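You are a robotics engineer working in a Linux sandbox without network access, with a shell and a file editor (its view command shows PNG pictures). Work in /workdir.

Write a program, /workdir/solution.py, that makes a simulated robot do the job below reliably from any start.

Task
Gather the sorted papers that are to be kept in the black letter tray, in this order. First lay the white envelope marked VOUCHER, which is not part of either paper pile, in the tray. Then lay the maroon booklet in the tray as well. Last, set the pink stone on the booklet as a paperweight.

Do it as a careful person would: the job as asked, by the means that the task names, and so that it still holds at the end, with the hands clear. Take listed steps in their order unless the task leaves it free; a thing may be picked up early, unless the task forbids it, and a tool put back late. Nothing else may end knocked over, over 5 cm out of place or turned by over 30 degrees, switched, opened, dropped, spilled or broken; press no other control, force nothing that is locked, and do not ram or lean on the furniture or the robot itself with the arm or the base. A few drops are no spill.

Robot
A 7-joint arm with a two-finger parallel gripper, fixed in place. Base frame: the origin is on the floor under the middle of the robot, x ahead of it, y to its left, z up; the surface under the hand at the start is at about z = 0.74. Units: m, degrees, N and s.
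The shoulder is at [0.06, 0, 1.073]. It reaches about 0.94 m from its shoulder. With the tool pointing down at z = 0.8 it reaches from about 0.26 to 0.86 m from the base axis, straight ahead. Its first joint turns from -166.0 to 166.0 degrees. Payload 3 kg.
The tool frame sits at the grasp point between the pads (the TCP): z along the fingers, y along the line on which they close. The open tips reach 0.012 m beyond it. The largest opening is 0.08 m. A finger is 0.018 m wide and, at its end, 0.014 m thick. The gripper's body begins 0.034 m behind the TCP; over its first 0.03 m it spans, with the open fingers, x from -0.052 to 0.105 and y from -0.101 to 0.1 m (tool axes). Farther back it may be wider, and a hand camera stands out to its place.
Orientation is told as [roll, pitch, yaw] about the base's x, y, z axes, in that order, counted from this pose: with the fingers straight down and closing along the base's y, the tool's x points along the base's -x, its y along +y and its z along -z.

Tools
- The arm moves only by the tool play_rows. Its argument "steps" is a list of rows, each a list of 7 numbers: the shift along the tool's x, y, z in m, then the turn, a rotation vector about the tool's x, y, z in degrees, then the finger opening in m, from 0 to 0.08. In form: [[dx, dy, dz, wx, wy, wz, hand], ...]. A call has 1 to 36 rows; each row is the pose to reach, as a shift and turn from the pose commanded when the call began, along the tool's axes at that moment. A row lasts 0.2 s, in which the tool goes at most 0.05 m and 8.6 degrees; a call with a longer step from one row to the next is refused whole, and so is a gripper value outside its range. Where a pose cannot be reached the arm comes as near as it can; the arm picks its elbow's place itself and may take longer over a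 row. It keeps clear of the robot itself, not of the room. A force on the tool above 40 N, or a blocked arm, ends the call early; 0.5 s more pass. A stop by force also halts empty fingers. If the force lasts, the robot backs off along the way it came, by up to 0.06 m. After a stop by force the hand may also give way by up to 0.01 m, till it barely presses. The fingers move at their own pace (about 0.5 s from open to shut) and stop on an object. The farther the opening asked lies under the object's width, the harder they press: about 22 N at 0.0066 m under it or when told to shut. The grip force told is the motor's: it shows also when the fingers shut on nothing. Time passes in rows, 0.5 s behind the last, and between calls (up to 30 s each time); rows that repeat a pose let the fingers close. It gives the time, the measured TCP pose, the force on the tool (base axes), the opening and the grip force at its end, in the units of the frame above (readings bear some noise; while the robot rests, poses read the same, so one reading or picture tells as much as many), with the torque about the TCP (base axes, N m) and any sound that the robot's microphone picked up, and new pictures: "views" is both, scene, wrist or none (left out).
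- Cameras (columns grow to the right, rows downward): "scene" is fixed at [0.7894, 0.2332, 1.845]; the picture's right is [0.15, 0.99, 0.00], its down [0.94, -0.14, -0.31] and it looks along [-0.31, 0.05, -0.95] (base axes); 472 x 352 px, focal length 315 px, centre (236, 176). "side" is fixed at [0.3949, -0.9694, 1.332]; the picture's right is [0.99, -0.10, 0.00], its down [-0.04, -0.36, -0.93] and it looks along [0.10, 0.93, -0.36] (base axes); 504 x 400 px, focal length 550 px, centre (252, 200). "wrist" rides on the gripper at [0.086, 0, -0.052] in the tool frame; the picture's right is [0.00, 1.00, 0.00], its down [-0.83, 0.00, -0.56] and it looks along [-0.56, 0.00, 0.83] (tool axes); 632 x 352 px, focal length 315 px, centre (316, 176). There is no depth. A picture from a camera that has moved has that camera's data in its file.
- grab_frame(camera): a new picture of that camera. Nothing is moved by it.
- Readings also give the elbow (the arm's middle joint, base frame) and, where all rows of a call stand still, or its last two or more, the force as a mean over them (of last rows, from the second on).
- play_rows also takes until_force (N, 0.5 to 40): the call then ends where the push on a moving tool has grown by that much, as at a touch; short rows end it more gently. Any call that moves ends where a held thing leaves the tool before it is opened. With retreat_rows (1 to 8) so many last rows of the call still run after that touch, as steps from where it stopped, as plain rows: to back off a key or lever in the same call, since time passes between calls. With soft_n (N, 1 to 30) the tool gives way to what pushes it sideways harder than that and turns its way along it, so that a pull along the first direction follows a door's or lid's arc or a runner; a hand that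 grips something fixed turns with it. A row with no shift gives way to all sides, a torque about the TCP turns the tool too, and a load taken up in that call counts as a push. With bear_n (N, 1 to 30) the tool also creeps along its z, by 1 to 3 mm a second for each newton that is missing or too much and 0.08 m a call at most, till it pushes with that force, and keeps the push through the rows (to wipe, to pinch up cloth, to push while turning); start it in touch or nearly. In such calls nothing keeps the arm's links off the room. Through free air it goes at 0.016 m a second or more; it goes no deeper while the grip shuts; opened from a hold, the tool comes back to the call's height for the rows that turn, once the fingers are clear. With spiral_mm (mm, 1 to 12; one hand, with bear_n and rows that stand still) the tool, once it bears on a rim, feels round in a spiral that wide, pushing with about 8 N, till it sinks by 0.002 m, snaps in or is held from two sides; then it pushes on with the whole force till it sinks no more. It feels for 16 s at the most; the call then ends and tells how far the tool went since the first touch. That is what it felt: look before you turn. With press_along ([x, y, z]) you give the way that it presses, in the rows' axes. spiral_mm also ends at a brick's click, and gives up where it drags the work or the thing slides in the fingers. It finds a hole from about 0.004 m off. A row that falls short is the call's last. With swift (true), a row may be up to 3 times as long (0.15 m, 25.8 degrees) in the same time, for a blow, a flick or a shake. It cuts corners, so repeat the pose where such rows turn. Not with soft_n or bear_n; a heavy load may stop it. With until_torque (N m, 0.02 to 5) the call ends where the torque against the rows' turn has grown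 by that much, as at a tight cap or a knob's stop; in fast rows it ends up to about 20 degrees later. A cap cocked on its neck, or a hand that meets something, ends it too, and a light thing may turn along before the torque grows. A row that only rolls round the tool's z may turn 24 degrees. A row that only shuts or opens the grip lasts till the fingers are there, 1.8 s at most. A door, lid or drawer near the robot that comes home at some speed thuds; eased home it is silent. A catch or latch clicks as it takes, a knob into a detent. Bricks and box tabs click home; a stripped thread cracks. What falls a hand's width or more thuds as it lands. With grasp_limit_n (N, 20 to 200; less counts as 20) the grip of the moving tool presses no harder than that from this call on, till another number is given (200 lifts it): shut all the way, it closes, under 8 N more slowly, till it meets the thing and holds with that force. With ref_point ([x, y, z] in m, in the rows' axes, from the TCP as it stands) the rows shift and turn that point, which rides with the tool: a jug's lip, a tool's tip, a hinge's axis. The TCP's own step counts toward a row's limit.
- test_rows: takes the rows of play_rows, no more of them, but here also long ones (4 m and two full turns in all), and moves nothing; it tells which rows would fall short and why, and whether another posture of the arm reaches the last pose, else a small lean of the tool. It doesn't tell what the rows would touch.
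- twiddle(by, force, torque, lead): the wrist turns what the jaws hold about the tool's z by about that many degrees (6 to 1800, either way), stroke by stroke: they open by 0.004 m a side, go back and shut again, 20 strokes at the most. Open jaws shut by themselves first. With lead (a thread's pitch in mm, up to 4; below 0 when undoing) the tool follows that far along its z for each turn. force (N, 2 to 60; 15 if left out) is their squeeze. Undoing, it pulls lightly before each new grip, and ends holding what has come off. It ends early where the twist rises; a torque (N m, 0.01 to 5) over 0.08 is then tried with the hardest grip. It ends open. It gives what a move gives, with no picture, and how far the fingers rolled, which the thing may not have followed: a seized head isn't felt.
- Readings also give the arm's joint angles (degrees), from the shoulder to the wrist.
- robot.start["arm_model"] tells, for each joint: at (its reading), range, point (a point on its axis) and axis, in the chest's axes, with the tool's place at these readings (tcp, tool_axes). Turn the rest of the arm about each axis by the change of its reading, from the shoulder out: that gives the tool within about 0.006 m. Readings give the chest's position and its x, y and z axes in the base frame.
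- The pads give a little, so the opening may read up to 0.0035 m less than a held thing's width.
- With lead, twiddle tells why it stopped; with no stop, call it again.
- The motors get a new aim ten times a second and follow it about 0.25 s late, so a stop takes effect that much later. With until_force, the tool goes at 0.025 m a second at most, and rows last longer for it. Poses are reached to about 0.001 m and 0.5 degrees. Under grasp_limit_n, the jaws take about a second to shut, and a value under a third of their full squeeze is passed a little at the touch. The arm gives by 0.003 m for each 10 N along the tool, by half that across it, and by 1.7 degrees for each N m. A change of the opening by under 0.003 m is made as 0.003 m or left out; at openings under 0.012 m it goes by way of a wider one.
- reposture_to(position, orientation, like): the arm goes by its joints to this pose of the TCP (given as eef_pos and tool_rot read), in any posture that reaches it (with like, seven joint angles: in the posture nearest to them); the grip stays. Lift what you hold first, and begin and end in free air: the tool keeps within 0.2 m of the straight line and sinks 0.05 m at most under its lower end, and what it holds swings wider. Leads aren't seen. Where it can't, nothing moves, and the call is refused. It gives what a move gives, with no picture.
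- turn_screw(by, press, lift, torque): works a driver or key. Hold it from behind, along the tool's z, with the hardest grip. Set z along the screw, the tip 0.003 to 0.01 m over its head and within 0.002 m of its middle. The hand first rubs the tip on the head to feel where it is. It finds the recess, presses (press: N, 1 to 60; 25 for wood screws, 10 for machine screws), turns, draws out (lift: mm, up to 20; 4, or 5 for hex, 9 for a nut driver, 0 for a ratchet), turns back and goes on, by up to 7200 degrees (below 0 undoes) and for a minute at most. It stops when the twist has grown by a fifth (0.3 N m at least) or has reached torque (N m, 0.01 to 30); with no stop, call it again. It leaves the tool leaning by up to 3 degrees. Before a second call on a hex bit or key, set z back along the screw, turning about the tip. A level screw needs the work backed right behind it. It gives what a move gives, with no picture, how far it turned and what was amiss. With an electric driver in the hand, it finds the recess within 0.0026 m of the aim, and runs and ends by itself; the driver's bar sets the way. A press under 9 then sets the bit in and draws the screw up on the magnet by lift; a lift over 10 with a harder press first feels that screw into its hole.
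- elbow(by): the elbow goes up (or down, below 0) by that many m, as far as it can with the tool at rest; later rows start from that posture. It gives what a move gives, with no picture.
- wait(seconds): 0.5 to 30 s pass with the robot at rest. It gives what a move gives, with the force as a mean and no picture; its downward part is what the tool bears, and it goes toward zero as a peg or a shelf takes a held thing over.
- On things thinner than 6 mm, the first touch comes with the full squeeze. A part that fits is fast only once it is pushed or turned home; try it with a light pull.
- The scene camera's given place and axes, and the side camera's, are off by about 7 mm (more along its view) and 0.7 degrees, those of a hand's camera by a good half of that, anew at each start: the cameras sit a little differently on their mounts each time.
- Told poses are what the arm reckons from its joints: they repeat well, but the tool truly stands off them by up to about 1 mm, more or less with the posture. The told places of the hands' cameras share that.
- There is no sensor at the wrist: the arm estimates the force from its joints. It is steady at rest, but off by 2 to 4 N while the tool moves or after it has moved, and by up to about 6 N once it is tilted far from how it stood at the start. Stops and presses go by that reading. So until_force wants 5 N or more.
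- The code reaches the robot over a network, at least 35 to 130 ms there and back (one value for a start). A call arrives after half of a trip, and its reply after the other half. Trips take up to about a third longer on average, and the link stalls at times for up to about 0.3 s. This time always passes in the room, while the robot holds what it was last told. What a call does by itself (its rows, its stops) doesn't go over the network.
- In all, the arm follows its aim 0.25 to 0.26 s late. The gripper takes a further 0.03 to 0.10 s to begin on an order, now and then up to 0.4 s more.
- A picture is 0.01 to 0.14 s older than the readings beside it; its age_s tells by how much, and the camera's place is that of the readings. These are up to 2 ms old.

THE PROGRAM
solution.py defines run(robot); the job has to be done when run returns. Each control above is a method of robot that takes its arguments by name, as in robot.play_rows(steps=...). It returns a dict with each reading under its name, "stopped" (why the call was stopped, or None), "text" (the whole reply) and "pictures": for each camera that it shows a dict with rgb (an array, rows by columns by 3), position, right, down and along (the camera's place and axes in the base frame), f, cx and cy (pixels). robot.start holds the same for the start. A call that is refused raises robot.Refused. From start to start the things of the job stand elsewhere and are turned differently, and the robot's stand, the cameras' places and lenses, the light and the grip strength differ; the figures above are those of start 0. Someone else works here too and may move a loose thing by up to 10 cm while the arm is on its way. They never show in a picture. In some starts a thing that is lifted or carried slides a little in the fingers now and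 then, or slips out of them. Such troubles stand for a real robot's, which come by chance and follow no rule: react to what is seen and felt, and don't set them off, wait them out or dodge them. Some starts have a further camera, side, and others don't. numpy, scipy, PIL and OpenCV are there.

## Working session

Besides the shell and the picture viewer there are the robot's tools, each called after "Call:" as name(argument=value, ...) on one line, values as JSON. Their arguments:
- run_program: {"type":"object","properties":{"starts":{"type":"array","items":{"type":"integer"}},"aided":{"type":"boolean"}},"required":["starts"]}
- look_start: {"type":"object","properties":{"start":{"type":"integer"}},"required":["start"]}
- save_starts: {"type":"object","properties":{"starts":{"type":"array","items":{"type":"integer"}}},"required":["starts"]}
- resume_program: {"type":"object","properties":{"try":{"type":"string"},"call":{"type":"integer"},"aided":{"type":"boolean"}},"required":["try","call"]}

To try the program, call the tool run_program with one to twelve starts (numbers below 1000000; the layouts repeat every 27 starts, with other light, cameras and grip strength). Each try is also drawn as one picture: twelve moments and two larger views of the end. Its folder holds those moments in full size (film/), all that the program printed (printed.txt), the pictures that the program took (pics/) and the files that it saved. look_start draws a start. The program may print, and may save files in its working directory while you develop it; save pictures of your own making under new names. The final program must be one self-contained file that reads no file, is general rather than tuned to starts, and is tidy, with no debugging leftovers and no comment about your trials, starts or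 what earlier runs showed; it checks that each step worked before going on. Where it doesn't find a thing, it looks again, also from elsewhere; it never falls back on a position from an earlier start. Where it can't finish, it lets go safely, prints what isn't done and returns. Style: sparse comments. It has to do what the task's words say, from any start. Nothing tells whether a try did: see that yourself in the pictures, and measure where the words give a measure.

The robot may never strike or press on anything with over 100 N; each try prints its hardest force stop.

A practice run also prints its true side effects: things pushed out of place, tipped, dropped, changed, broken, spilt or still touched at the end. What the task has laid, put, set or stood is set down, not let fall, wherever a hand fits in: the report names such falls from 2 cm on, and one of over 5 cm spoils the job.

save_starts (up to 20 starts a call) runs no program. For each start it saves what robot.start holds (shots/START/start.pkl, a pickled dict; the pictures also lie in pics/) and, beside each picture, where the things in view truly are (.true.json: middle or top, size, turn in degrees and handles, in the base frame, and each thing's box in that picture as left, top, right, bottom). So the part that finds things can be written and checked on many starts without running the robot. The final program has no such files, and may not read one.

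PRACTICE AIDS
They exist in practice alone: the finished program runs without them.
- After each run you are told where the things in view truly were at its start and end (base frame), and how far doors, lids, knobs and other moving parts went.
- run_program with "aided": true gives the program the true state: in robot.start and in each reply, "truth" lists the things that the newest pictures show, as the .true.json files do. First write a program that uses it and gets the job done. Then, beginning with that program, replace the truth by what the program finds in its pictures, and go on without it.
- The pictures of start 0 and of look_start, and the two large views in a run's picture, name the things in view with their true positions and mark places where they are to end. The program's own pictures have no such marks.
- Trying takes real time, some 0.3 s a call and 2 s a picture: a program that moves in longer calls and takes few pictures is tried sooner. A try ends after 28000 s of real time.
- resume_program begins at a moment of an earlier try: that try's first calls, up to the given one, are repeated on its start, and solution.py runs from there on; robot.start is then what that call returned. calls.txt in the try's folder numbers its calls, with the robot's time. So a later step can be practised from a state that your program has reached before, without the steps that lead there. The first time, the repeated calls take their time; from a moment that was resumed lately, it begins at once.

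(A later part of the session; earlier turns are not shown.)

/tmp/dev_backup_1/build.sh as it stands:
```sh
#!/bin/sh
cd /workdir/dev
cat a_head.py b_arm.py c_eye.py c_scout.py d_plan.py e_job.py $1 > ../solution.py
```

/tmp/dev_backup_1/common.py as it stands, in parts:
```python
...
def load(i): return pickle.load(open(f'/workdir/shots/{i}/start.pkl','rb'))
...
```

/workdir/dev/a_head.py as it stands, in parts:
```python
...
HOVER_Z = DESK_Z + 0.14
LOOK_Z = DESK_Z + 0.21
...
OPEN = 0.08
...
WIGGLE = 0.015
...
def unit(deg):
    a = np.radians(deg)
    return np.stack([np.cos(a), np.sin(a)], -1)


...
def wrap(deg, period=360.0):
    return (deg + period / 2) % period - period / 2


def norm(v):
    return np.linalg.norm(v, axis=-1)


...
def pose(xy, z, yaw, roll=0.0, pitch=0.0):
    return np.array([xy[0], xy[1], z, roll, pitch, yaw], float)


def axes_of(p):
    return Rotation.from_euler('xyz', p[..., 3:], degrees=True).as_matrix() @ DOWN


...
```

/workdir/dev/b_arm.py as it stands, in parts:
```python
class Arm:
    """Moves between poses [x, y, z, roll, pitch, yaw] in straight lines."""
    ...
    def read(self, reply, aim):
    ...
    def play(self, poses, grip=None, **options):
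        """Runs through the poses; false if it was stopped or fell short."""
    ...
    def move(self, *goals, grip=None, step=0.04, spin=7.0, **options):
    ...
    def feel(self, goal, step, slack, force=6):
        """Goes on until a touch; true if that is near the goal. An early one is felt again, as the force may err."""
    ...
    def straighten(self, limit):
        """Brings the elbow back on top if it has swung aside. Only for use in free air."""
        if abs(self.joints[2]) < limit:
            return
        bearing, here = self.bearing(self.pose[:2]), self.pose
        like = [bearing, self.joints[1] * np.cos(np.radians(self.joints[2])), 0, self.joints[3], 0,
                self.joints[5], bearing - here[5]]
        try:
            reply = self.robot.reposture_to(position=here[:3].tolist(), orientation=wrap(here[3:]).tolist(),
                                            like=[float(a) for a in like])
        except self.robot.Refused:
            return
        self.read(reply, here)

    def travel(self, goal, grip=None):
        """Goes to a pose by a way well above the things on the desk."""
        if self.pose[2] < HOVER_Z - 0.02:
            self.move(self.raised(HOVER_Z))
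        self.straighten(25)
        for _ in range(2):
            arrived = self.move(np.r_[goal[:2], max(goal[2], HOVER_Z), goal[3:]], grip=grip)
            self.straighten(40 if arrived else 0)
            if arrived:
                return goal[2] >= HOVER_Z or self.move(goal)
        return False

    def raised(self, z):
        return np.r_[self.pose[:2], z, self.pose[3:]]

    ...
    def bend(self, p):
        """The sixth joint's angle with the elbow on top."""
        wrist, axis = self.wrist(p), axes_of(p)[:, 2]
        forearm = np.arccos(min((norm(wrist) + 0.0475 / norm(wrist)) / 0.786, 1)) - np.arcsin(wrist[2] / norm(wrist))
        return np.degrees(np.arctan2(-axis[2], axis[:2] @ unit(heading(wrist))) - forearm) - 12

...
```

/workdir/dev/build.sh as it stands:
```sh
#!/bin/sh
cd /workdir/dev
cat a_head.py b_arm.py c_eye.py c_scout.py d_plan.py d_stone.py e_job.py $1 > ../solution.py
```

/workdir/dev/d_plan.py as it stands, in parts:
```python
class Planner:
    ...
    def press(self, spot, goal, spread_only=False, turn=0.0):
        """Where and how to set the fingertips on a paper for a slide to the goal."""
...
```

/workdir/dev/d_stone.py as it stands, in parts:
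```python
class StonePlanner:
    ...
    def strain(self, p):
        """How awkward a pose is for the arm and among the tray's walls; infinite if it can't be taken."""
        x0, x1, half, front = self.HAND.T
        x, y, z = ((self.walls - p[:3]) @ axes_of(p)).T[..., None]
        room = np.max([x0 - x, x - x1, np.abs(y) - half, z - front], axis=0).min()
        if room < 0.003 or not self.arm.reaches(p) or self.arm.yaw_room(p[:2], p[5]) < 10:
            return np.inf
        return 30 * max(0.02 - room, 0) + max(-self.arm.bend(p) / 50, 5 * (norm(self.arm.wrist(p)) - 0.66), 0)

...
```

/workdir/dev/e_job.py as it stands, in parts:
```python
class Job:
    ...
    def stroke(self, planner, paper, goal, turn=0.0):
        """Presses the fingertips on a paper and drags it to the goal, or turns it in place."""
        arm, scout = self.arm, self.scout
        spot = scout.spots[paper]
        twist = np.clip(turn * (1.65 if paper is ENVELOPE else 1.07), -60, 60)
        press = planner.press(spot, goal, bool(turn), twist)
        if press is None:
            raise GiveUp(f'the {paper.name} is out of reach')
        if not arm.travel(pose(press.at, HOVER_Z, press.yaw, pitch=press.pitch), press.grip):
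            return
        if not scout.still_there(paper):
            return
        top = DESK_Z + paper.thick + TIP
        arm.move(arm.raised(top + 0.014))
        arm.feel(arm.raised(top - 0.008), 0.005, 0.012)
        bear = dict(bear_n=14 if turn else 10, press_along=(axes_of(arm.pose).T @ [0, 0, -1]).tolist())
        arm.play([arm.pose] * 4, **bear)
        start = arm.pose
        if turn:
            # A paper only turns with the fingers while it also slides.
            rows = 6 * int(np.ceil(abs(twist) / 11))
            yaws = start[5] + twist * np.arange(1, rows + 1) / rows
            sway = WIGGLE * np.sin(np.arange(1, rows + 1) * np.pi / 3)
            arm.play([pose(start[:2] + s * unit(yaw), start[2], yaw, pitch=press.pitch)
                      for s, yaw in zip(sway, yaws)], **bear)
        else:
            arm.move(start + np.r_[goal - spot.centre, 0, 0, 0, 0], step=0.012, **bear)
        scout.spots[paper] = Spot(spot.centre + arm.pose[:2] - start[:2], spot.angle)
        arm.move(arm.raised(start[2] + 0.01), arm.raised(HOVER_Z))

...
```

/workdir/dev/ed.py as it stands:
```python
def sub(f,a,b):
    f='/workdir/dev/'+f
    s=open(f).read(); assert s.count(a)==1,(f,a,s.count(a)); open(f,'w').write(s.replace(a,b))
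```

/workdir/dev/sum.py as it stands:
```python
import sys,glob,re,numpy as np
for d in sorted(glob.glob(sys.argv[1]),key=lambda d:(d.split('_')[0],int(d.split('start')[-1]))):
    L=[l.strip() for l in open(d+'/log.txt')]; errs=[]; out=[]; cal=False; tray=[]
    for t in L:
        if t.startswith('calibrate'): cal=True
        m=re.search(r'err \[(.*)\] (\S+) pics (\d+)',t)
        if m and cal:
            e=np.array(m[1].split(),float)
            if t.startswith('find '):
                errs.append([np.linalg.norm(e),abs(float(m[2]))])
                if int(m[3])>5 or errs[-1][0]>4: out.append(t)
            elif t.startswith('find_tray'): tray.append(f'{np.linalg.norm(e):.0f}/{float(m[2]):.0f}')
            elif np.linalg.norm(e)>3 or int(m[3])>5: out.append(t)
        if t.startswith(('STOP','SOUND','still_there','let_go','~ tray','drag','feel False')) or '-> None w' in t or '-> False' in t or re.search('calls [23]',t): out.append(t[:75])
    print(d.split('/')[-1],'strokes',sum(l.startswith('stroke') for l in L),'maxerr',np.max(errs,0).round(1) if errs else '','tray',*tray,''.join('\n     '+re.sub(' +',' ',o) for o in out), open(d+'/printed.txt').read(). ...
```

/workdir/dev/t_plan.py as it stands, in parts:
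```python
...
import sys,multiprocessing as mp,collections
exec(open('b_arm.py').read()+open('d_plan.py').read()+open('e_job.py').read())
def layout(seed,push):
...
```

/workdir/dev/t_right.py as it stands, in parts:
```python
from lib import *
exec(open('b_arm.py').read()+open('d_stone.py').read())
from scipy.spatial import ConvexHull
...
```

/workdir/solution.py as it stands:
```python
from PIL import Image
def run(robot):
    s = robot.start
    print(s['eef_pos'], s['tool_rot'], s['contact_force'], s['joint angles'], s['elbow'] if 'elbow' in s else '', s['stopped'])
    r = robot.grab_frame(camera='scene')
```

```bash
cd /workdir; python3 - <<'E'
import pickle
rec=pickle.load(open('runs/036_start100/rec.pkl','rb'))
for r in rec:
    if r['n']>=204 and r['n']<=206: print(r['n'], r['reply']['text'][:600])
print(rec[0]['reply']['arm_model']['range'])
E
```

```text
205 time: 380.1
eef_pos: [0.2952, 0.2858, 1.1399]
tool_rot: [0.1, 10.2, 50.3]
contact_force: [-0.5, 4.2, -0.6]
torque: [-0.42, 0.08, 0.07]
gripper_width: 0.08
grasp_force: 0.1
joint angles: [27.1, -29.2, 19.6, 134.0, 8.3, 84.0, -8.3]
elbow: [-0.029, -0.0149, 1.3871]
joints allow a turn about the tool's z of: [130.0, -270.0]
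chest position: [0.0, -0.0001, 1.073]
chest axes: [[1.0, 0.0, 0.0], [0.0, 1.0, 0.0], [0.0, 0.0, 1.0]]
[[-164.0, 164.0], [-99.0, 99.0], [-164.0, 164.0], [6.0, 174.0], [-164.0, 164.0], [-33.0, 179.0], [-209.0, 119.0]]
```

Call:
resume_program(try="036_start100", call=204)

```text
start 100: the program ran to its end; ended at 380 s after 1 calls; force stops 0; side effects: none; picture: runs/042_start100/film.png
truly, at the start (base frame, m): voucher envelope middle [0.801, -0.068, 0.741], turned -159.0 degrees; letter tray top [0.356, 0.353, 0.744], turned 140.0 degrees; maroon booklet middle [0.545, 0.084, 0.742], turned -44.0 degrees; rose quartz stone middle [0.383, 0.746, 0.803], turned -40.0 degrees; letter tray middle [0.356, 0.353, 0.772], turned 140.0 degrees
truly, at the end (base frame, m): voucher envelope middle [0.327, 0.322, 0.745], turned -40.0 degrees; letter tray top [0.356, 0.353, 0.744], turned 140.0 degrees; maroon booklet middle [0.322, 0.317, 0.747], turned -130.0 degrees; rose quartz stone middle [0.319, 0.314, 0.778], turned -40.0 degrees; letter tray middle [0.356, 0.353, 0.772], turned 140.0 degrees
[0.2949, 0.2854, 1.1399] [0.0, 10.1, 50.3] [-0.8, 4.4, -0.7] [27.2, -29.3, 19.5, 134.1, 8.2, 84.0, -8.4] [-0.03, -0.0149, 1.387] None
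```

```bash
cd /workdir; python3 - <<'E'
import pickle, cv2, numpy as np
rec=pickle.load(open('runs/036_start100/rec.pkl','rb'))
ims=[r['pic']['rgb'][:,:,::-1] for r in rec if r['n'] in (177,205)]
print([ (r['n'], r['reply']['eef_pos'], r['reply']['tool_rot']) for r in rec if r['n'] in (177,205)])
cv2.imwrite('/tmp/m.png',np.hstack(ims))
E
```

```text
[(177, [0.296, 0.2855, 1.1401], [-0.2, 9.9, 50.5]), (205, [0.2952, 0.2858, 1.1399], [0.1, 10.2, 50.3])]
```

View /tmp/m.png

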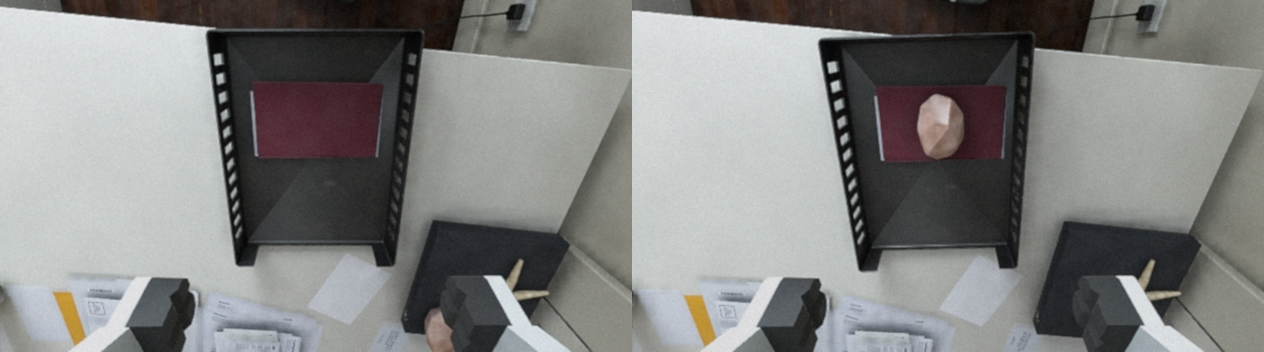

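```bash
cd /workdir; python3 - <<'E'
import glob,re,numpy as np
rows=[]
for d in sorted(glob.glob('runs/02[48]_*')+glob.glob('runs/03[06]_*')):
    L=open(d+'/log.txt').read().split('\n')
    for i,l in enumerate(L):
        if 'carry_stone' in l and '-> True' in l:
            q=np.array(re.search(r'q \[(.*?)\]',l)[1].split(),float); q2=np.array(re.search(r'q \[(.*?)\]',L[i+1])[1].split(),float) if 'q [' in L[i+1] else q*np.nan
            pl=[x for x in L[:i] if x.strip().startswith('plan')][-1]; v=np.array(re.findall(r'-?\d+\.\d*',pl),float)
            rows.append((q[5],d[5:],q[[2,3,5,6]],q2[[2,3,5]],v[[4,5,10,11]].round()))
for r in sorted(rows,key=lambda r:r[0])[:22]: print(*r[1:])
print(len(rows))
E
```

```text
024_start65 [ -41.  146.  -31. -128.] [-48. 156. -22.] [ 25. 233.  25. 233.]
024_start68 [ -39.  145.  -25. -123.] [-25. 151. -10.] [ 20. 233.  20. 233.]
024_start75 [ -40.  149.  -21. -113.] [ 10. 161.  -2.] [ 15. 232.  15. 212.]
036_start100 [ -26.  155.  -18. -141.] [  5. 163.  -4.] [ 15. 233.  15. 233.]
024_start74 [ -21.  146.  -14. -126.] [ 25. 157.  -0.] [ 15. 228.  15. 228.]
028_start80 [ -25.  146.  -14. -119.] [ 18. 157.  -0.] [ 15. 233.  15. 223.]
028_start77 [  -5.  151.  -10. -164.] [nan nan nan] [ 15. 225.  15. 215.]
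024_start66 [ -9. 142.  -3. -83.] [nan nan nan] [ 15. 232.  15. 222.]
024_start73 [  6. 141.  -2. -81.] [nan nan nan] [ 15. 233.  15. 233.]
028_start78 [ -2. 142.  -0. -73.] [  5. 159.   1.] [ 15. 233.  15. 213.]
024_start70 [  -1.  157.    1. -189.] [nan nan nan] [  5. 234.   5. 224.]
028_start81 [  5. 134.   1. -62.] [-12. 149.  -4.] [ 20. 231.  20. 231.]
036_start103 [ -0. 164.   2.  -8.] [  1. 167.  16.] [ 0.  6.  0. 16.]
036_start97 [   9.  154.    2. -157.] [ 39. 160.  12.] [  5. 228.   5. 228.]
030_start85 [   6.  163.    3. -158.] [ 29. 167.  17.] [  0. 186.   0. 186.]
030_start89 [   6.  155.    3. -121.] [ 39. 164.  11.] [  5. 234.   5. 224.]
036_start106 [  -2.  156.    3. -105.] [ 17. 163.  14.] [  5. 231.   5. 191.]
030_start83 [   5.  153.    4. -118.] [ 28. 159.  13.] [  5. 231.   5. 201.]
030_start86 [  12.  154.    4. -146.] [ 42. 161.  13.] [  5. 231.   5. 231.]
024_start69 [-52. 156.   6. -75.] [-76. 158.  19.] [ 25. 233.  25. 133.]
030_start94 [  3. 158.   6.  -2.] [  9. 161.  18.] [ 0. 54.  0. 54.]
036_start101 [   9.  148.    6. -153.] [ 27. 153.  15.] [  5. 231.   5. 221.]
45
```

```bash
cd /workdir; python3 - <<'E'
import pickle, numpy as np
from scipy.spatial.transform import Rotation as R
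np.set_printoptions(precision=3,suppress=True)
s=pickle.load(open('runs/036_start100/rec.pkl','rb'))[0]['reply']; m=s['arm_model']; ch=np.array(s['chest position'])
def fk(q):
    P=np.array(m['point'],float); A=np.array(m['axis'],float); t=np.array(m['tcp'],float); X=np.array(m['tool_axes'],float)
    for i in range(7):
        r=R.from_rotvec(A[i]*np.radians(q[i]-m['at'][i])); o=P[i].copy()
        P[i+1:]=r.apply(P[i+1:]-o)+o if i<6 else P[i+1:]; A[i+1:]=r.apply(A[i+1:]) if i<6 else A[i+1:]; t=r.apply(t-o)+o; X=r.apply(X)
    return t+ch,X,P+ch
pts=np.array([[0,.055,.012],[0,-.055,.012],[-.052,.101,-.034],[-.052,-.101,-.034],[.052,.101,-.034],[.052,-.101,-.034],[.105,.05,-.034],[.105,-.05,-.034]])
for a,b in (([-57.1,29.2,92.1,159.4,-76.9,24.6,-128.8],[62.3,-5.5,-14.2,166.8,-6.8,3.8,-177.6]),([34,5,5,163,-43,-4,-150],[-57.1,29.2,92.1,159.4,-76.9,24.6,-128.8])):
  for k in np.linspace(0,1,7):
    q=np.array(a)+(np.array(b)-a)*k; t,X,P=fk(q); w=t+pts@X
    print(round(k,2),t,X[2],'lowest',w[w[:,2].argmin()])
E
```

```text
0.0 [0.309 0.3   0.88 ] [ 0.16   0.205 -0.965] lowest [0.268 0.336 0.868]
0.17 [0.268 0.286 0.826] [ 0.012  0.081 -0.997] lowest [0.313 0.256 0.812]
0.33 [0.254 0.266 0.796] [-0.039 -0.019 -0.999] lowest [0.299 0.235 0.783]
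0.5 [0.262 0.255 0.79 ] [-0.017 -0.061 -0.998] lowest [0.217 0.285 0.777]
0.67 [0.283 0.259 0.807] [ 0.047 -0.032 -0.998] lowest [0.238 0.291 0.792]
0.83 [0.301 0.277 0.841] [ 0.116  0.063 -0.991] lowest [0.259 0.311 0.826]
1.0 [0.31 0.3  0.88] [ 0.159  0.2   -0.967] lowest [0.269 0.336 0.868]
0.0 [0.314 0.298 0.842] [ 0.166  0.205 -0.965] lowest [0.273 0.334 0.831]
0.17 [0.294 0.283 0.814] [ 0.091  0.125 -0.988] lowest [0.339 0.251 0.802]
0.33 [0.276 0.275 0.799] [ 0.028  0.081 -0.996] lowest [0.32  0.244 0.785]
0.5 [0.263 0.277 0.798] [-0.01   0.075 -0.997] lowest [0.308 0.246 0.783]
0.67 [0.263 0.285 0.812] [-0.007  0.102 -0.995] lowest [0.308 0.255 0.796]
0.83 [0.279 0.295 0.839] [ 0.048  0.151 -0.987] lowest [0.324 0.265 0.825]
1.0 [0.309 0.3   0.88 ] [ 0.16   0.205 -0.965] lowest [0.268 0.336 0.868]
```

```bash
cd /workdir/dev; python3 - <<'E'
from ed import sub
sub('b_arm.py', """            return
        bearing, here =""", """            return
        if abs(self.joints[2]) > 45 and self.pose[2] < LOOK_Z:
            # The hand dips on the way, the more the farther the elbow has to go.
            self.move(self.raised(LOOK_Z))
        bearing, here =""")
sub('b_arm.py', "return goal[2] >= HOVER_Z or self.move(goal)", "return abs(self.pose[2] - goal[2]) < 0.005 or self.move(goal)")
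sub('d_stone.py', "max(-self.arm.bend(p) / 50, 5 *", "max((5 - self.arm.bend(p)) / 15, 5 *")
E
cd ..; cat > dev/x_res2.py <<'E'

def run(robot):
    arm = Arm.__new__(Arm); arm.robot = robot; arm.grip = OPEN; arm.desk = None
    s = robot.start
    arm.pose = np.r_[s['eef_pos'], s['tool_rot']]
    home = arm.pose.copy(); home[3:5] = 0
    def env():
        for t in robot.grab_frame(camera='scene')['truth']:
            if t['name'] == 'voucher envelope': return t
    for pitch, n in ((3, 14), (8, 14), (15, 14), (3, 10), (8, 10)):
        out, eff = '', []
        for k in range(16):
            twist = 60 * (1 - 2 * (k % 2))
            arm.move(arm.raised(0.775)); e = env()
            p = pose(e['centre'][:2] if e else arm.pose[:2], 0.77, home[5] + 60 * (k % 2), pitch=pitch)
            if e: p[5] = p[5] + wrap(e['yaw'] + 90 - p[5], 180)
            arm.move(p)
            arm.feel(arm.raised(0.746), 0.005, 0.012)
            bear = dict(bear_n=n, press_along=(axes_of(arm.pose).T @ [0, 0, -1]).tolist())
            arm.play([arm.pose] * 4, **bear)
            start = arm.pose; rows = 36
            yaws = start[5] + twist * np.arange(1, rows + 1) / rows
            sway = WIGGLE * np.sin(np.arange(1, rows + 1) * np.pi / 3)
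            arm.play([pose(start[:2] + s * unit(yaw), start[2], yaw, pitch=pitch) for s, yaw in zip(sway, yaws)], **bear)
            out += 'X' if arm.stopped else '.'
            if not arm.stopped:
                f = env()
                if e and f: eff.append((wrap(f['yaw'] - e['yaw']) / twist, norm(np.subtract(f['centre'], e['centre']))))
        print(pitch, n, out, np.mean(eff, 0).round(3) if eff else '', len(eff))
    arm.move(arm.raised(0.8))
E
cat dev/a_head.py dev/b_arm.py dev/x_res2.py > solution.py
```

```text
(no output)
```

Call:
resume_program(try="036_start97", call=29, aided=true)

```text
start 97: the program crashed; ended at 259 s after 227 calls; force stops 4, the hardest at 40 N; side effects: mail voucher is still touched; picture: runs/043_start97/film.png
truly, at the start (base frame, m): voucher envelope middle [0.773, -0.159, 0.741], turned 58.0 degrees; letter tray top [0.381, 0.308, 0.744], turned -42.0 degrees; maroon booklet middle [0.603, 0.134, 0.742], turned 31.0 degrees; rose quartz stone middle [0.312, 0.746, 0.803], turned -40.0 degrees; letter tray middle [0.381, 0.308, 0.772], turned -42.0 degrees; note sheet middle [0.418, 0.612, 0.74], its own corners [[0.33, 0.632, 0.74], [0.366, 0.538, 0.74], [0.506, 0.592, 0.74], [0.47, 0.685, 0.74]], 100% lying open; navy box lid middle [0.219, 0.737, 0.759], turned -47.0 degrees; dried starfish middle [0.205, 0.762, 0.783], turned 3.0 degrees
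truly, at the end (base frame, m): voucher envelope middle [0.864, -0.169, 0.741], turned 64.0 degrees; letter tray top [0.381, 0.308, 0.744], turned -42.0 degrees; maroon booklet middle [0.603, 0.134, 0.742], turned 31.0 degrees; rose quartz stone middle [0.312, 0.746, 0.803], turned -40.0 degrees; brown paper bag middle [0.923, -0.385, 0.885]; black pen middle [0.935, 0.153, 0.803], turned -145.0 degrees; black pen middle [0.95, 0.149, 0.8], turned -164.0 degrees; green highlighter cap middle [0.923, 0.153, 0.847], turned -118.0 degrees; speckled pen cup middle [0.951, 0.161, 0.79], turned -45.0 degrees; blue pen middle [0.961, 0.152, 0.801], turned -163.0 degrees; black pen middle [0.962, 0.165, 0.8], turned -171.0 degrees; teal marker cap middle [0.937, 0.191, 0.857], turned -119.0 degrees; small return envelope middle [0.932, 0.266, 0.74], turned 49.0 degrees
3 14 X.X..XX......... [0.144 0.004] 12
8 14 ................ [0.    0.002] 16
Traceback (most recent call last):
  File "solution.py", line 289, in run
    arm.play([pose(start[:2] + s * unit(yaw), start[2], yaw, pitch=pitch) for s, yaw in zip(sway, yaws)], **bear)
    ~~~~~~~~^^^^^^^^^^^^^^^^^^^^^^^^^^^^^^^^^^^^^^^^^^^^^^^^^^^^^^^^^^^^^^^^^^^^^^^^^^^^^^^^^^^^^^^^^^^^^^^^^^^^^
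  File "solution.py", line 163, in play
    self.read(self.robot.play_rows(steps=np.round(steps, 5).tolist(), **options), part[-1])
              ~~~~~~~~~~~~~~~~~~~~^^^^^^^^^^^^^^^^^^^^^^^^^^^^^^^^^^^^^^^^^^^^^^
Refused: row 1 steps farther than a row can; nothing moved
```

```bash
cd /workdir/dev; python3 - <<'E'
from ed import sub
sub('e_job.py', """            arm.play([pose(start[:2] + s * unit(yaw), start[2], yaw, pitch=press.pitch)
                      for s, yaw in zip(sway, yaws)], **bear)
""", """            arm.play([np.r_[start[:2] + s * unit(yaw), start[2:5], yaw] for s, yaw in zip(sway, yaws)], **bear)
""")
E
cd ..; cat > dev/x_res2.py <<'E'

def run(robot):
    arm = Arm.__new__(Arm); arm.robot = robot; arm.grip = OPEN; arm.desk = None
    s = robot.start
    arm.pose = np.r_[s['eef_pos'], s['tool_rot']]
    home = arm.pose.copy(); home[3:5] = 0
    def env():
        for t in robot.grab_frame(camera='wrist')['truth']:
            if t['name'] == 'voucher envelope': return t
    for pitch, n in ((3, 14), (7, 14), (12, 14), (0, 14), (7, 10)):
        out, eff = '', []
        for k in range(16):
            arm.move(arm.raised(0.84)); e = env()
            yaw = home[5] - 20 + wrap(e['yaw'] + 90 - home[5] + 20, 180)
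            twist = 60 if yaw < home[5] - 20 else -60
            p = pose(e['centre'][:2], 0.77, yaw, pitch=pitch)
            arm.move(p)
            arm.feel(arm.raised(0.746), 0.005, 0.012)
            bear = dict(bear_n=n, press_along=(axes_of(arm.pose).T @ [0, 0, -1]).tolist())
            arm.play([arm.pose] * 4, **bear)
            start = arm.pose; rows = 36
            yaws = start[5] + twist * np.arange(1, rows + 1) / rows
            sway = WIGGLE * np.sin(np.arange(1, rows + 1) * np.pi / 3)
            arm.play([np.r_[start[:2] + s * unit(yaw), start[2:5], yaw] for s, yaw in zip(sway, yaws)], **bear)
            out += 'X' if arm.stopped else '.'
            if not arm.stopped:
                back = home[:2] - e['centre'][:2]; back *= norm(back) > 0.02
                if norm(back): arm.move(arm.pose + np.r_[back, 0, 0, 0, 0], step=0.012, **bear)
                arm.move(arm.raised(0.84)); f = env()
                if not norm(back): eff.append((wrap(f['yaw'] - e['yaw']) / twist, norm(np.subtract(f['centre'], e['centre']))))
        print(pitch, n, out, np.mean(eff, 0).round(3) if eff else '', len(eff))
    arm.move(arm.raised(0.8))
E
cat dev/a_head.py dev/b_arm.py dev/x_res2.py > solution.py
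```

```text
(no output)
```

Call:
resume_program(try="036_start103", call=38, aided=true)

```text
start 103: the program ran to its end; ended at 1149 s after 647 calls; force stops 16, the hardest at 40 N; side effects: none; picture: runs/044_start103/film.png
truly, at the start (base frame, m): voucher envelope middle [0.363, -0.401, 0.741], turned -24.0 degrees; letter tray top [0.444, 0.048, 0.744], turned -69.0 degrees; maroon booklet middle [0.495, -0.252, 0.742], turned 89.0 degrees; rose quartz stone middle [0.698, 0.307, 0.803], turned -85.0 degrees; letter tray middle [0.444, 0.048, 0.773], turned -69.0 degrees; note sheet middle [0.678, 0.137, 0.74], its own corners [[0.63, 0.213, 0.74], [0.589, 0.122, 0.74], [0.726, 0.061, 0.74], [0.767, 0.152, 0.74]], 100% lying open; navy box lid middle [0.626, 0.366, 0.759], turned -92.0 degrees; dried starfish middle [0.634, 0.394, 0.783], turned -42.0 degrees
truly, at the end (base frame, m): voucher envelope middle [0.343, -0.466, 0.741], turned -49.0 degrees; letter tray top [0.444, 0.048, 0.744], turned -69.0 degrees; maroon booklet middle [0.495, -0.252, 0.742], turned 89.0 degrees; rose quartz stone middle [0.698, 0.307, 0.803], turned -85.0 degrees; green highlighter cap middle [0.711, -0.545, 0.847], turned -163.0 degrees; black pen middle [0.719, -0.554, 0.803], turned 170.0 degrees; green highlighter middle [0.731, -0.546, 0.802], turned -163.0 degrees; speckled pen cup middle [0.736, -0.559, 0.79], turned -90.0 degrees; teal marker cap middle [0.747, -0.528, 0.857], turned -164.0 degrees; blue pen middle [0.737, -0.572, 0.801], turned 152.0 degrees; black pen middle [0.747, -0.564, 0.8], turned 144.0 degrees; button of the rear black pen middle [0.767, -0.534, 0.861], slid to -0.0 (shut 0.0, open 0.006)
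truly, parts that move: button of the rear black pen slides from 0 (shut) to 6 (open) mm: -0 at the start, -0 to -0 on the way, -0 at the end; button of the blue pen slides from 0 (shut) to 6 (open) mm: -0 at the start, -0 to -0 on the way, -0 at the end
3 14 .........X...... [0.548 0.013] 9
7 14 .X..X..X...X..X. [0.557 0.01 ] 5
12 14 ..............X. [0.557 0.013] 7
0 14 ...X.....X.X.X.X [0.607 0.008] 5
7 10 .X.......X...... [0.519 0.01 ] 6
```

```bash
cd /workdir/dev; ./build.sh f_trace.py; sed -n '/def straighten/,/def raised/p' ../solution.py
```

```text
    def straighten(self, limit):
        """Brings the elbow back on top if it has swung aside. Only for use in free air."""
        if abs(self.joints[2]) < limit:
            return
        if abs(self.joints[2]) > 45 and self.pose[2] < LOOK_Z:
            # The hand dips on the way, the more the farther the elbow has to go.
            self.move(self.raised(LOOK_Z))
        bearing, here = self.bearing(self.pose[:2]), self.pose
        like = [bearing, self.joints[1] * np.cos(np.radians(self.joints[2])), 0, self.joints[3], 0,
                self.joints[5], bearing - here[5]]
        try:
            reply = self.robot.reposture_to(position=here[:3].tolist(), orientation=wrap(here[3:]).tolist(),
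                                            like=[float(a) for a in like])
        except self.robot.Refused:
            return
        self.read(reply, here)

    def travel(self, goal, grip=None):
        """Goes to a pose by a way well above the things on the desk."""
        if self.pose[2] < HOVER_Z - 0.02:
            self.move(self.raised(HOVER_Z))
        self.straighten(25)
        for _ in range(2):
            arrived = self.move(np.r_[goal[:2], max(goal[2], HOVER_Z), goal[3:]], grip=grip)
            self.straighten(40 if arrived else 0)
            if arrived:
                return abs(self.pose[2] - goal[2]) < 0.005 or self.move(goal)
        return False

    def raised(self, z):
```

Call:
run_program(starts=[107,119,122,127,128,129], aided=false)

```text
start 107: the program ran to its end; ended at 305 s after 170 calls; force stops 0; side effects: none; picture: runs/045_start107/film.png
truly, at the start (base frame, m): voucher envelope middle [0.854, -0.084, 0.741], turned 137.0 degrees; letter tray top [0.411, 0.253, 0.744], turned -147.0 degrees; maroon booklet middle [0.704, 0.112, 0.742], turned 116.0 degrees; rose quartz stone middle [0.383, 0.746, 0.803], turned -40.0 degrees; letter tray middle [0.411, 0.253, 0.772], turned -147.0 degrees; navy box lid middle [0.289, 0.737, 0.759], turned -47.0 degrees; dried starfish middle [0.275, 0.762, 0.783], turned 3.0 degrees; note sheet middle [0.489, 0.612, 0.74], its own corners [[0.401, 0.632, 0.74], [0.437, 0.538, 0.74], [0.577, 0.592, 0.74], [0.541, 0.685, 0.74]], 100% lying open
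truly, at the end (base frame, m): voucher envelope middle [0.387, 0.292, 0.745], turned -148.0 degrees; letter tray top [0.411, 0.253, 0.744], turned -147.0 degrees; maroon booklet middle [0.383, 0.298, 0.747], turned 122.0 degrees; rose quartz stone middle [0.38, 0.3, 0.778], turned -150.0 degrees; letter tray middle [0.411, 0.253, 0.772], turned -147.0 degrees
truly, parts that move: button of the front black pen slides from 0 (shut) to 6 (open) mm: -0 at the start, -0 to -0 on the way, -0 at the end; button of the rear black pen slides from 0 (shut) to 6 (open) mm: -0 at the start, -0 to -0 on the way, -0 at the end; button of the side black pen slides from 0 (shut) to 6 (open) mm: -0 at the start, -0 to -0 on the way, -0 at the end; button of the blue pen slides from 0 (shut) to 6 (open) mm: -0 at the start, -0 to -0 on the way, -0 at the end; closet side desk drawer slides from 0 (shut) to 300 (open) mm: 0 at the start, 0 to 0 on the way, 0 at the end; top pages of the notebook turns from 0 (shut) to 178 (open) degrees: -0 at the start, -0 to -0 on the way, -0 at the end; near louvred closet door turns from 0 (shut) to 75 (open) degrees: 0 at the start, 0 to 0 on the way, 0 at the end

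start 119: the program ran to its end; ended at 370 s after 232 calls; force stops 2, the hardest at 40 N; side effects: none; picture: runs/045_start119/film.png
truly, at the start (base frame, m): voucher envelope middle [0.713, 0.004, 0.741], turned -124.0 degrees; letter tray top [0.358, 0.421, 0.744], turned 155.0 degrees; maroon booklet middle [0.654, 0.192, 0.742], turned -55.0 degrees; rose quartz stone middle [0.348, 0.782, 0.803], turned -40.0 degrees; letter tray middle [0.358, 0.421, 0.773], turned 155.0 degrees
truly, at the end (base frame, m): voucher envelope middle [0.344, 0.391, 0.745], turned 155.0 degrees; letter tray top [0.358, 0.421, 0.744], turned 155.0 degrees; maroon booklet middle [0.337, 0.386, 0.747], turned 65.0 degrees; rose quartz stone middle [0.337, 0.386, 0.778], turned -133.0 degrees; letter tray middle [0.358, 0.421, 0.772], turned 155.0 degrees
truly, parts that move: button of the front black pen slides from 0 (shut) to 6 (open) mm: -0 at the start, -0 to -0 on the way, -0 at the end; button of the rear black pen slides from 0 (shut) to 6 (open) mm: -0 at the start, -0 to -0 on the way, -0 at the end; button of the side black pen slides from 0 (shut) to 6 (open) mm: -0 at the start, -0 to -0 on the way, -0 at the end; button of the blue pen slides from 0 (shut) to 6 (open) mm: -0 at the start, -0 to -0 on the way, -0 at the end; top pages of the notebook turns from 0 (shut) to 178 (open) degrees: -0 at the start, -0 to -0 on the way, -0 at the end; near louvred closet door turns from 0 (shut) to 75 (open) degrees: 0 at the start, 0 to 0 on the way, 0 at the end

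start 122: the program ran to its end; ended at 331 s after 191 calls; force stops 0; side effects: none; picture: runs/045_start122/film.png
truly, at the start (base frame, m): voucher envelope middle [0.59, -0.024, 0.741], turned 147.0 degrees; letter tray top [0.382, 0.326, 0.744], turned -123.0 degrees; maroon booklet middle [0.677, 0.157, 0.742], turned 21.0 degrees; rose quartz stone middle [0.347, 0.782, 0.803], turned -40.0 degrees; letter tray middle [0.382, 0.326, 0.772], turned -123.0 degrees
truly, at the end (base frame, m): voucher envelope middle [0.346, 0.355, 0.745], turned -122.0 degrees; letter tray top [0.382, 0.326, 0.744], turned -123.0 degrees; maroon booklet middle [0.339, 0.358, 0.747], turned 148.0 degrees; rose quartz stone middle [0.336, 0.358, 0.778], turned -129.0 degrees; letter tray middle [0.382, 0.326, 0.772], turned -123.0 degrees
truly, parts that move: button of the front black pen slides from 0 (shut) to 6 (open) mm: -0 at the start, -0 to -0 on the way, -0 at the end; button of the side black pen slides from 0 (shut) to 6 (open) mm: -0 at the start, -0 to -0 on the way, -0 at the end; button of the rear black pen slides from 0 (shut) to 6 (open) mm: -0 at the start, -0 to -0 on the way, -0 at the end; button of the blue pen slides from 0 (shut) to 6 (open) mm: -0 at the start, -0 to -0 on the way, -0 at the end; top pages of the notebook turns from 0 (shut) to 178 (open) degrees: -0 at the start, -0 to -0 on the way, -0 at the end; near louvred closet door turns from 0 (shut) to 75 (open) degrees: 0 at the start, 0 to 0 on the way, 0 at the end

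start 127: the program ran to its end; ended at 385 s after 217 calls; force stops 0; side effects: none; picture: runs/045_start127/film.png
truly, at the start (base frame, m): voucher envelope middle [0.801, -0.069, 0.741], turned -159.0 degrees; letter tray top [0.356, 0.353, 0.744], turned 140.0 degrees; maroon booklet middle [0.545, 0.084, 0.742], turned -44.0 degrees; rose quartz stone middle [0.383, 0.746, 0.803], turned -40.0 degrees; letter tray middle [0.356, 0.353, 0.772], turned 140.0 degrees; navy box lid middle [0.29, 0.737, 0.759], turned -47.0 degrees; dried starfish middle [0.276, 0.762, 0.783], turned 3.0 degrees
truly, at the end (base frame, m): voucher envelope middle [0.325, 0.324, 0.745], turned -40.0 degrees; letter tray top [0.356, 0.353, 0.744], turned 140.0 degrees; maroon booklet middle [0.321, 0.32, 0.747], turned -130.0 degrees; rose quartz stone middle [0.318, 0.322, 0.778], turned -140.0 degrees; letter tray middle [0.356, 0.353, 0.772], turned 140.0 degrees
truly, parts that move: button of the front black pen slides from 0 (shut) to 6 (open) mm: -0 at the start, -0 to -0 on the way, -0 at the end; button of the side black pen slides from 0 (shut) to 6 (open) mm: -0 at the start, -0 to -0 on the way, -0 at the end; button of the blue pen slides from 0 (shut) to 6 (open) mm: -0 at the start, -0 to -0 on the way, -0 at the end; top pages of the notebook turns from 0 (shut) to 178 (open) degrees: -0 at the start, -0 to -0 on the way, -0 at the end; near louvred closet door turns from 0 (shut) to 75 (open) degrees: 0 at the start, 0 to 0 on the way, 0 at the end

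start 128: the program ran to its end; ended at 279 s after 165 calls; force stops 0; side effects: none; picture: runs/045_start128/film.png
truly, at the start (base frame, m): voucher envelope middle [0.736, -0.002, 0.741], turned 140.0 degrees; letter tray top [0.41, 0.339, 0.744], turned -45.0 degrees; maroon booklet middle [0.577, 0.132, 0.742], turned 28.0 degrees; rose quartz stone middle [0.312, 0.746, 0.803], turned -40.0 degrees; letter tray middle [0.41, 0.339, 0.772], turned -45.0 degrees
truly, at the end (base frame, m): voucher envelope middle [0.378, 0.312, 0.745], turned -45.0 degrees; letter tray top [0.41, 0.339, 0.744], turned -45.0 degrees; maroon booklet middle [0.375, 0.308, 0.747], turned -135.0 degrees; rose quartz stone middle [0.371, 0.306, 0.778], turned -40.0 degrees; letter tray middle [0.41, 0.339, 0.772], turned -45.0 degrees
truly, parts that move: button of the front black pen slides from 0 (shut) to 6 (open) mm: -0 at the start, -0 to -0 on the way, -0 at the end; button of the rear black pen slides from 0 (shut) to 6 (open) mm: -0 at the start, -0 to -0 on the way, -0 at the end; button of the side black pen slides from 0 (shut) to 6 (open) mm: -0 at the start, -0 to -0 on the way, -0 at the end; button of the blue pen slides from 0 (shut) to 6 (open) mm: -0 at the start, -0 to -0 on the way, -0 at the end; top pages of the notebook turns from 0 (shut) to 178 (open) degrees: -0 at the start, -0 to -0 on the way, -0 at the end; near louvred closet door turns from 0 (shut) to 75 (open) degrees: 0 at the start, 0 to 0 on the way, 0 at the end

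start 129: the program ran to its end; ended at 387 s after 221 calls; force stops 0; side effects: none; picture: runs/045_start129/film.png
truly, at the start (base frame, m): voucher envelope middle [0.887, -0.103, 0.741], turned -33.0 degrees; letter tray top [0.443, 0.261, 0.744], turned 129.0 degrees; maroon booklet middle [0.651, 0.011, 0.742], turned 68.0 degrees; rose quartz stone middle [0.383, 0.746, 0.803], turned -40.0 degrees; letter tray middle [0.443, 0.261, 0.772], turned 129.0 degrees
truly, at the end (base frame, m): voucher envelope middle [0.408, 0.236, 0.745], turned 129.0 degrees; letter tray top [0.443, 0.261, 0.744], turned 129.0 degrees; maroon booklet middle [0.403, 0.23, 0.747], turned -140.0 degrees; rose quartz stone middle [0.4, 0.234, 0.778], turned -144.0 degrees; letter tray middle [0.443, 0.261, 0.772], turned 129.0 degrees
truly, parts that move: button of the front black pen slides from 0 (shut) to 6 (open) mm: -0 at the start, -0 to -0 on the way, -0 at the end; button of the side black pen slides from 0 (shut) to 6 (open) mm: -0 at the start, -0 to -0 on the way, -0 at the end; button of the blue pen slides from 0 (shut) to 6 (open) mm: -0 at the start, -0 to -0 on the way, -0 at the end; top pages of the notebook turns from 0 (shut) to 178 (open) degrees: -0 at the start, -0 to -0 on the way, -0 at the end; near louvred closet door turns from 0 (shut) to 75 (open) degrees: 0 at the start, 0 to 0 on the way, 0 at the end
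```

```bash
cd /workdir; python3 dev/sum.py 'runs/045_*' | cut -c1-110; grep -h "carry_stone\|move_stone" runs/045_*/log.txt | sed 's/  */ /g' | cut -c1-140; cd dev; ./build.sh; cd ..; awk 'length>120' solution.py | wc -l; grep -c "truth\|pickle\|open(" solution.py; grep -n "#" solution.py | cut -c1-140; tail -12 solution.py
```

```text
045_start107 strokes 8 maxerr  tray  
045_start119 strokes 12 maxerr  tray 
     STOP #46 stopped in row 36: the force on the tool passed its limit at 40 N 
     STOP #97 stopped in row 4: the force on the tool passed its limit at 40 N ( 
045_start122 strokes 8 maxerr  tray 
     STOP #156 stopped in row 5: the held thing left the tool; the commanded pos
     carry_stone [ 0.337 0.357 0.776 0. 25. 152.737] -> False w 0.
     move_stone [-0.35 0.461] foot 0.774 tilt 0 -> False w 0.08 q [ 55. 49. 
045_start127 strokes 12 maxerr  tray  
045_start128 strokes 7 maxerr  tray  
045_start129 strokes 10 maxerr  tray 
     STOP #185 stopped in row 5: the held thing left the tool; the commanded pos
     carry_stone [ 0.401 0.232 0.777 0. 25. 122.615] -> False w 0.
     move_stone [-0.294 0.466] foot 0.773 tilt 0 -> False w 0.0801 q [ 44. 4 
 carry_stone [ 0.381 0.297 0.776 0. 25. 122.506] -> True w 0.0644 q [ 60. 22. -12. 140. -39. 32. -38.] #158
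 move_stone [-0.303 0.458] foot 0.776 tilt 0 -> True w 0.0801 q [ 61. 13. -8. 140. -34. 41. -42.] #160
 carry_stone [ 0.338 0.386 0.776 0. 30. 139.709] -> True w 0.064 q [ 70. 27. -10. 133. -46. 36. -37.] #220
 move_stone [-0.35 0.459] foot 0.773 tilt 0 -> True w 0.0801 q [ 72. 19. -6. 133. -40. 44. -41.] #222
 carry_stone [ 0.337 0.357 0.776 0. 25. 152.737] -> False w 0.0 q [ 58. 61. 19. 66. -39. 35. -141.] #156
 move_stone [-0.35 0.461] foot 0.774 tilt 0 -> False w 0.08 q [ 55. 49. 21. 78. -39. 35. -138.] #158
 carry_stone [ 0.337 0.357 0.776 0. 25. 142.727] -> True w 0.0644 q [ 68. 24. -11. 139. -48. 28. -41.] #179
 move_stone [-0.349 0.46 ] foot 0.774 tilt 0 -> True w 0.08 q [ 68. 13. -7. 141. -41. 37. -46.] #181
 carry_stone [ 0.318 0.32 0.776 0. 25. 132.504] -> True w 0.0642 q [ 64. 20. -9. 144. -47. 30. -33.] #205
 move_stone [-0.302 0.459] foot 0.773 tilt 0 -> True w 0.08 q [ 65. 10. -4. 146. -38. 39. -38.] #207
 carry_stone [ 0.373 0.308 0.775 0. 5. 228.204] -> True w 0.0649 q [ 31. 22. 9. 149. -26. 5. -164.] #150
 move_stone [-0.355 0.456] foot 0.775 tilt 0 -> True w 0.0799 q [ 17. 8. 25. 153. -11. 15. -176.] #152
 carry_stone [ 0.401 0.232 0.777 0. 25. 122.615] -> False w 0.0 q [ 48. 58. 27. 74. -48. 33. -138.] #185
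 move_stone [-0.294 0.466] foot 0.773 tilt 0 -> False w 0.0801 q [ 44. 47. 30. 85. -46. 34. -137.] #187
 carry_stone [ 0.401 0.232 0.776 0. 20. 128.312] -> True w 0.0639 q [ 51. 20. -15. 147. -50. 20. -43.] #209
 move_stone [-0.288 0.464] foot 0.774 tilt 0 -> True w 0.0801 q [ 51. 7. -10. 151. -41. 30. -51.] #211
0
0
22:# The stone's corners about its centre of mass, as it stands on its flat base.
130:    # The camera, the gripper's sides and the wrist, in tool axes, each with the room that it needs.
209:            # The hand dips on the way, the more the farther the elbow has to go.
309:        # Paper is bluer than the desk, and its blue is the first to clip.
492:        # Faces that mirror the light keep only a faint blush.
835:    # Boxes round the open fingers, the body and the camera: x from, x to, half the y span, front z.
885:        # Left standing tall and far from upright, it would roll on.
977:            # A paper only turns with the fingers while it also slides.
            arm.move(arm.raised(DESK_Z + 0.02), step=0.01, until_force=6)
        arm.play([arm.pose] * 3, grip=OPEN)
        arm.move(arm.raised(max(arm.pose[2], LOOK_Z)), step=0.02)


def run(robot):
    job = Job(robot)
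    try:
        job.do()
    except (GiveUp, robot.Refused) as reason:
        job.let_go()
        print(f'Not done ({reason}):', '; '.join(job.todo))
```

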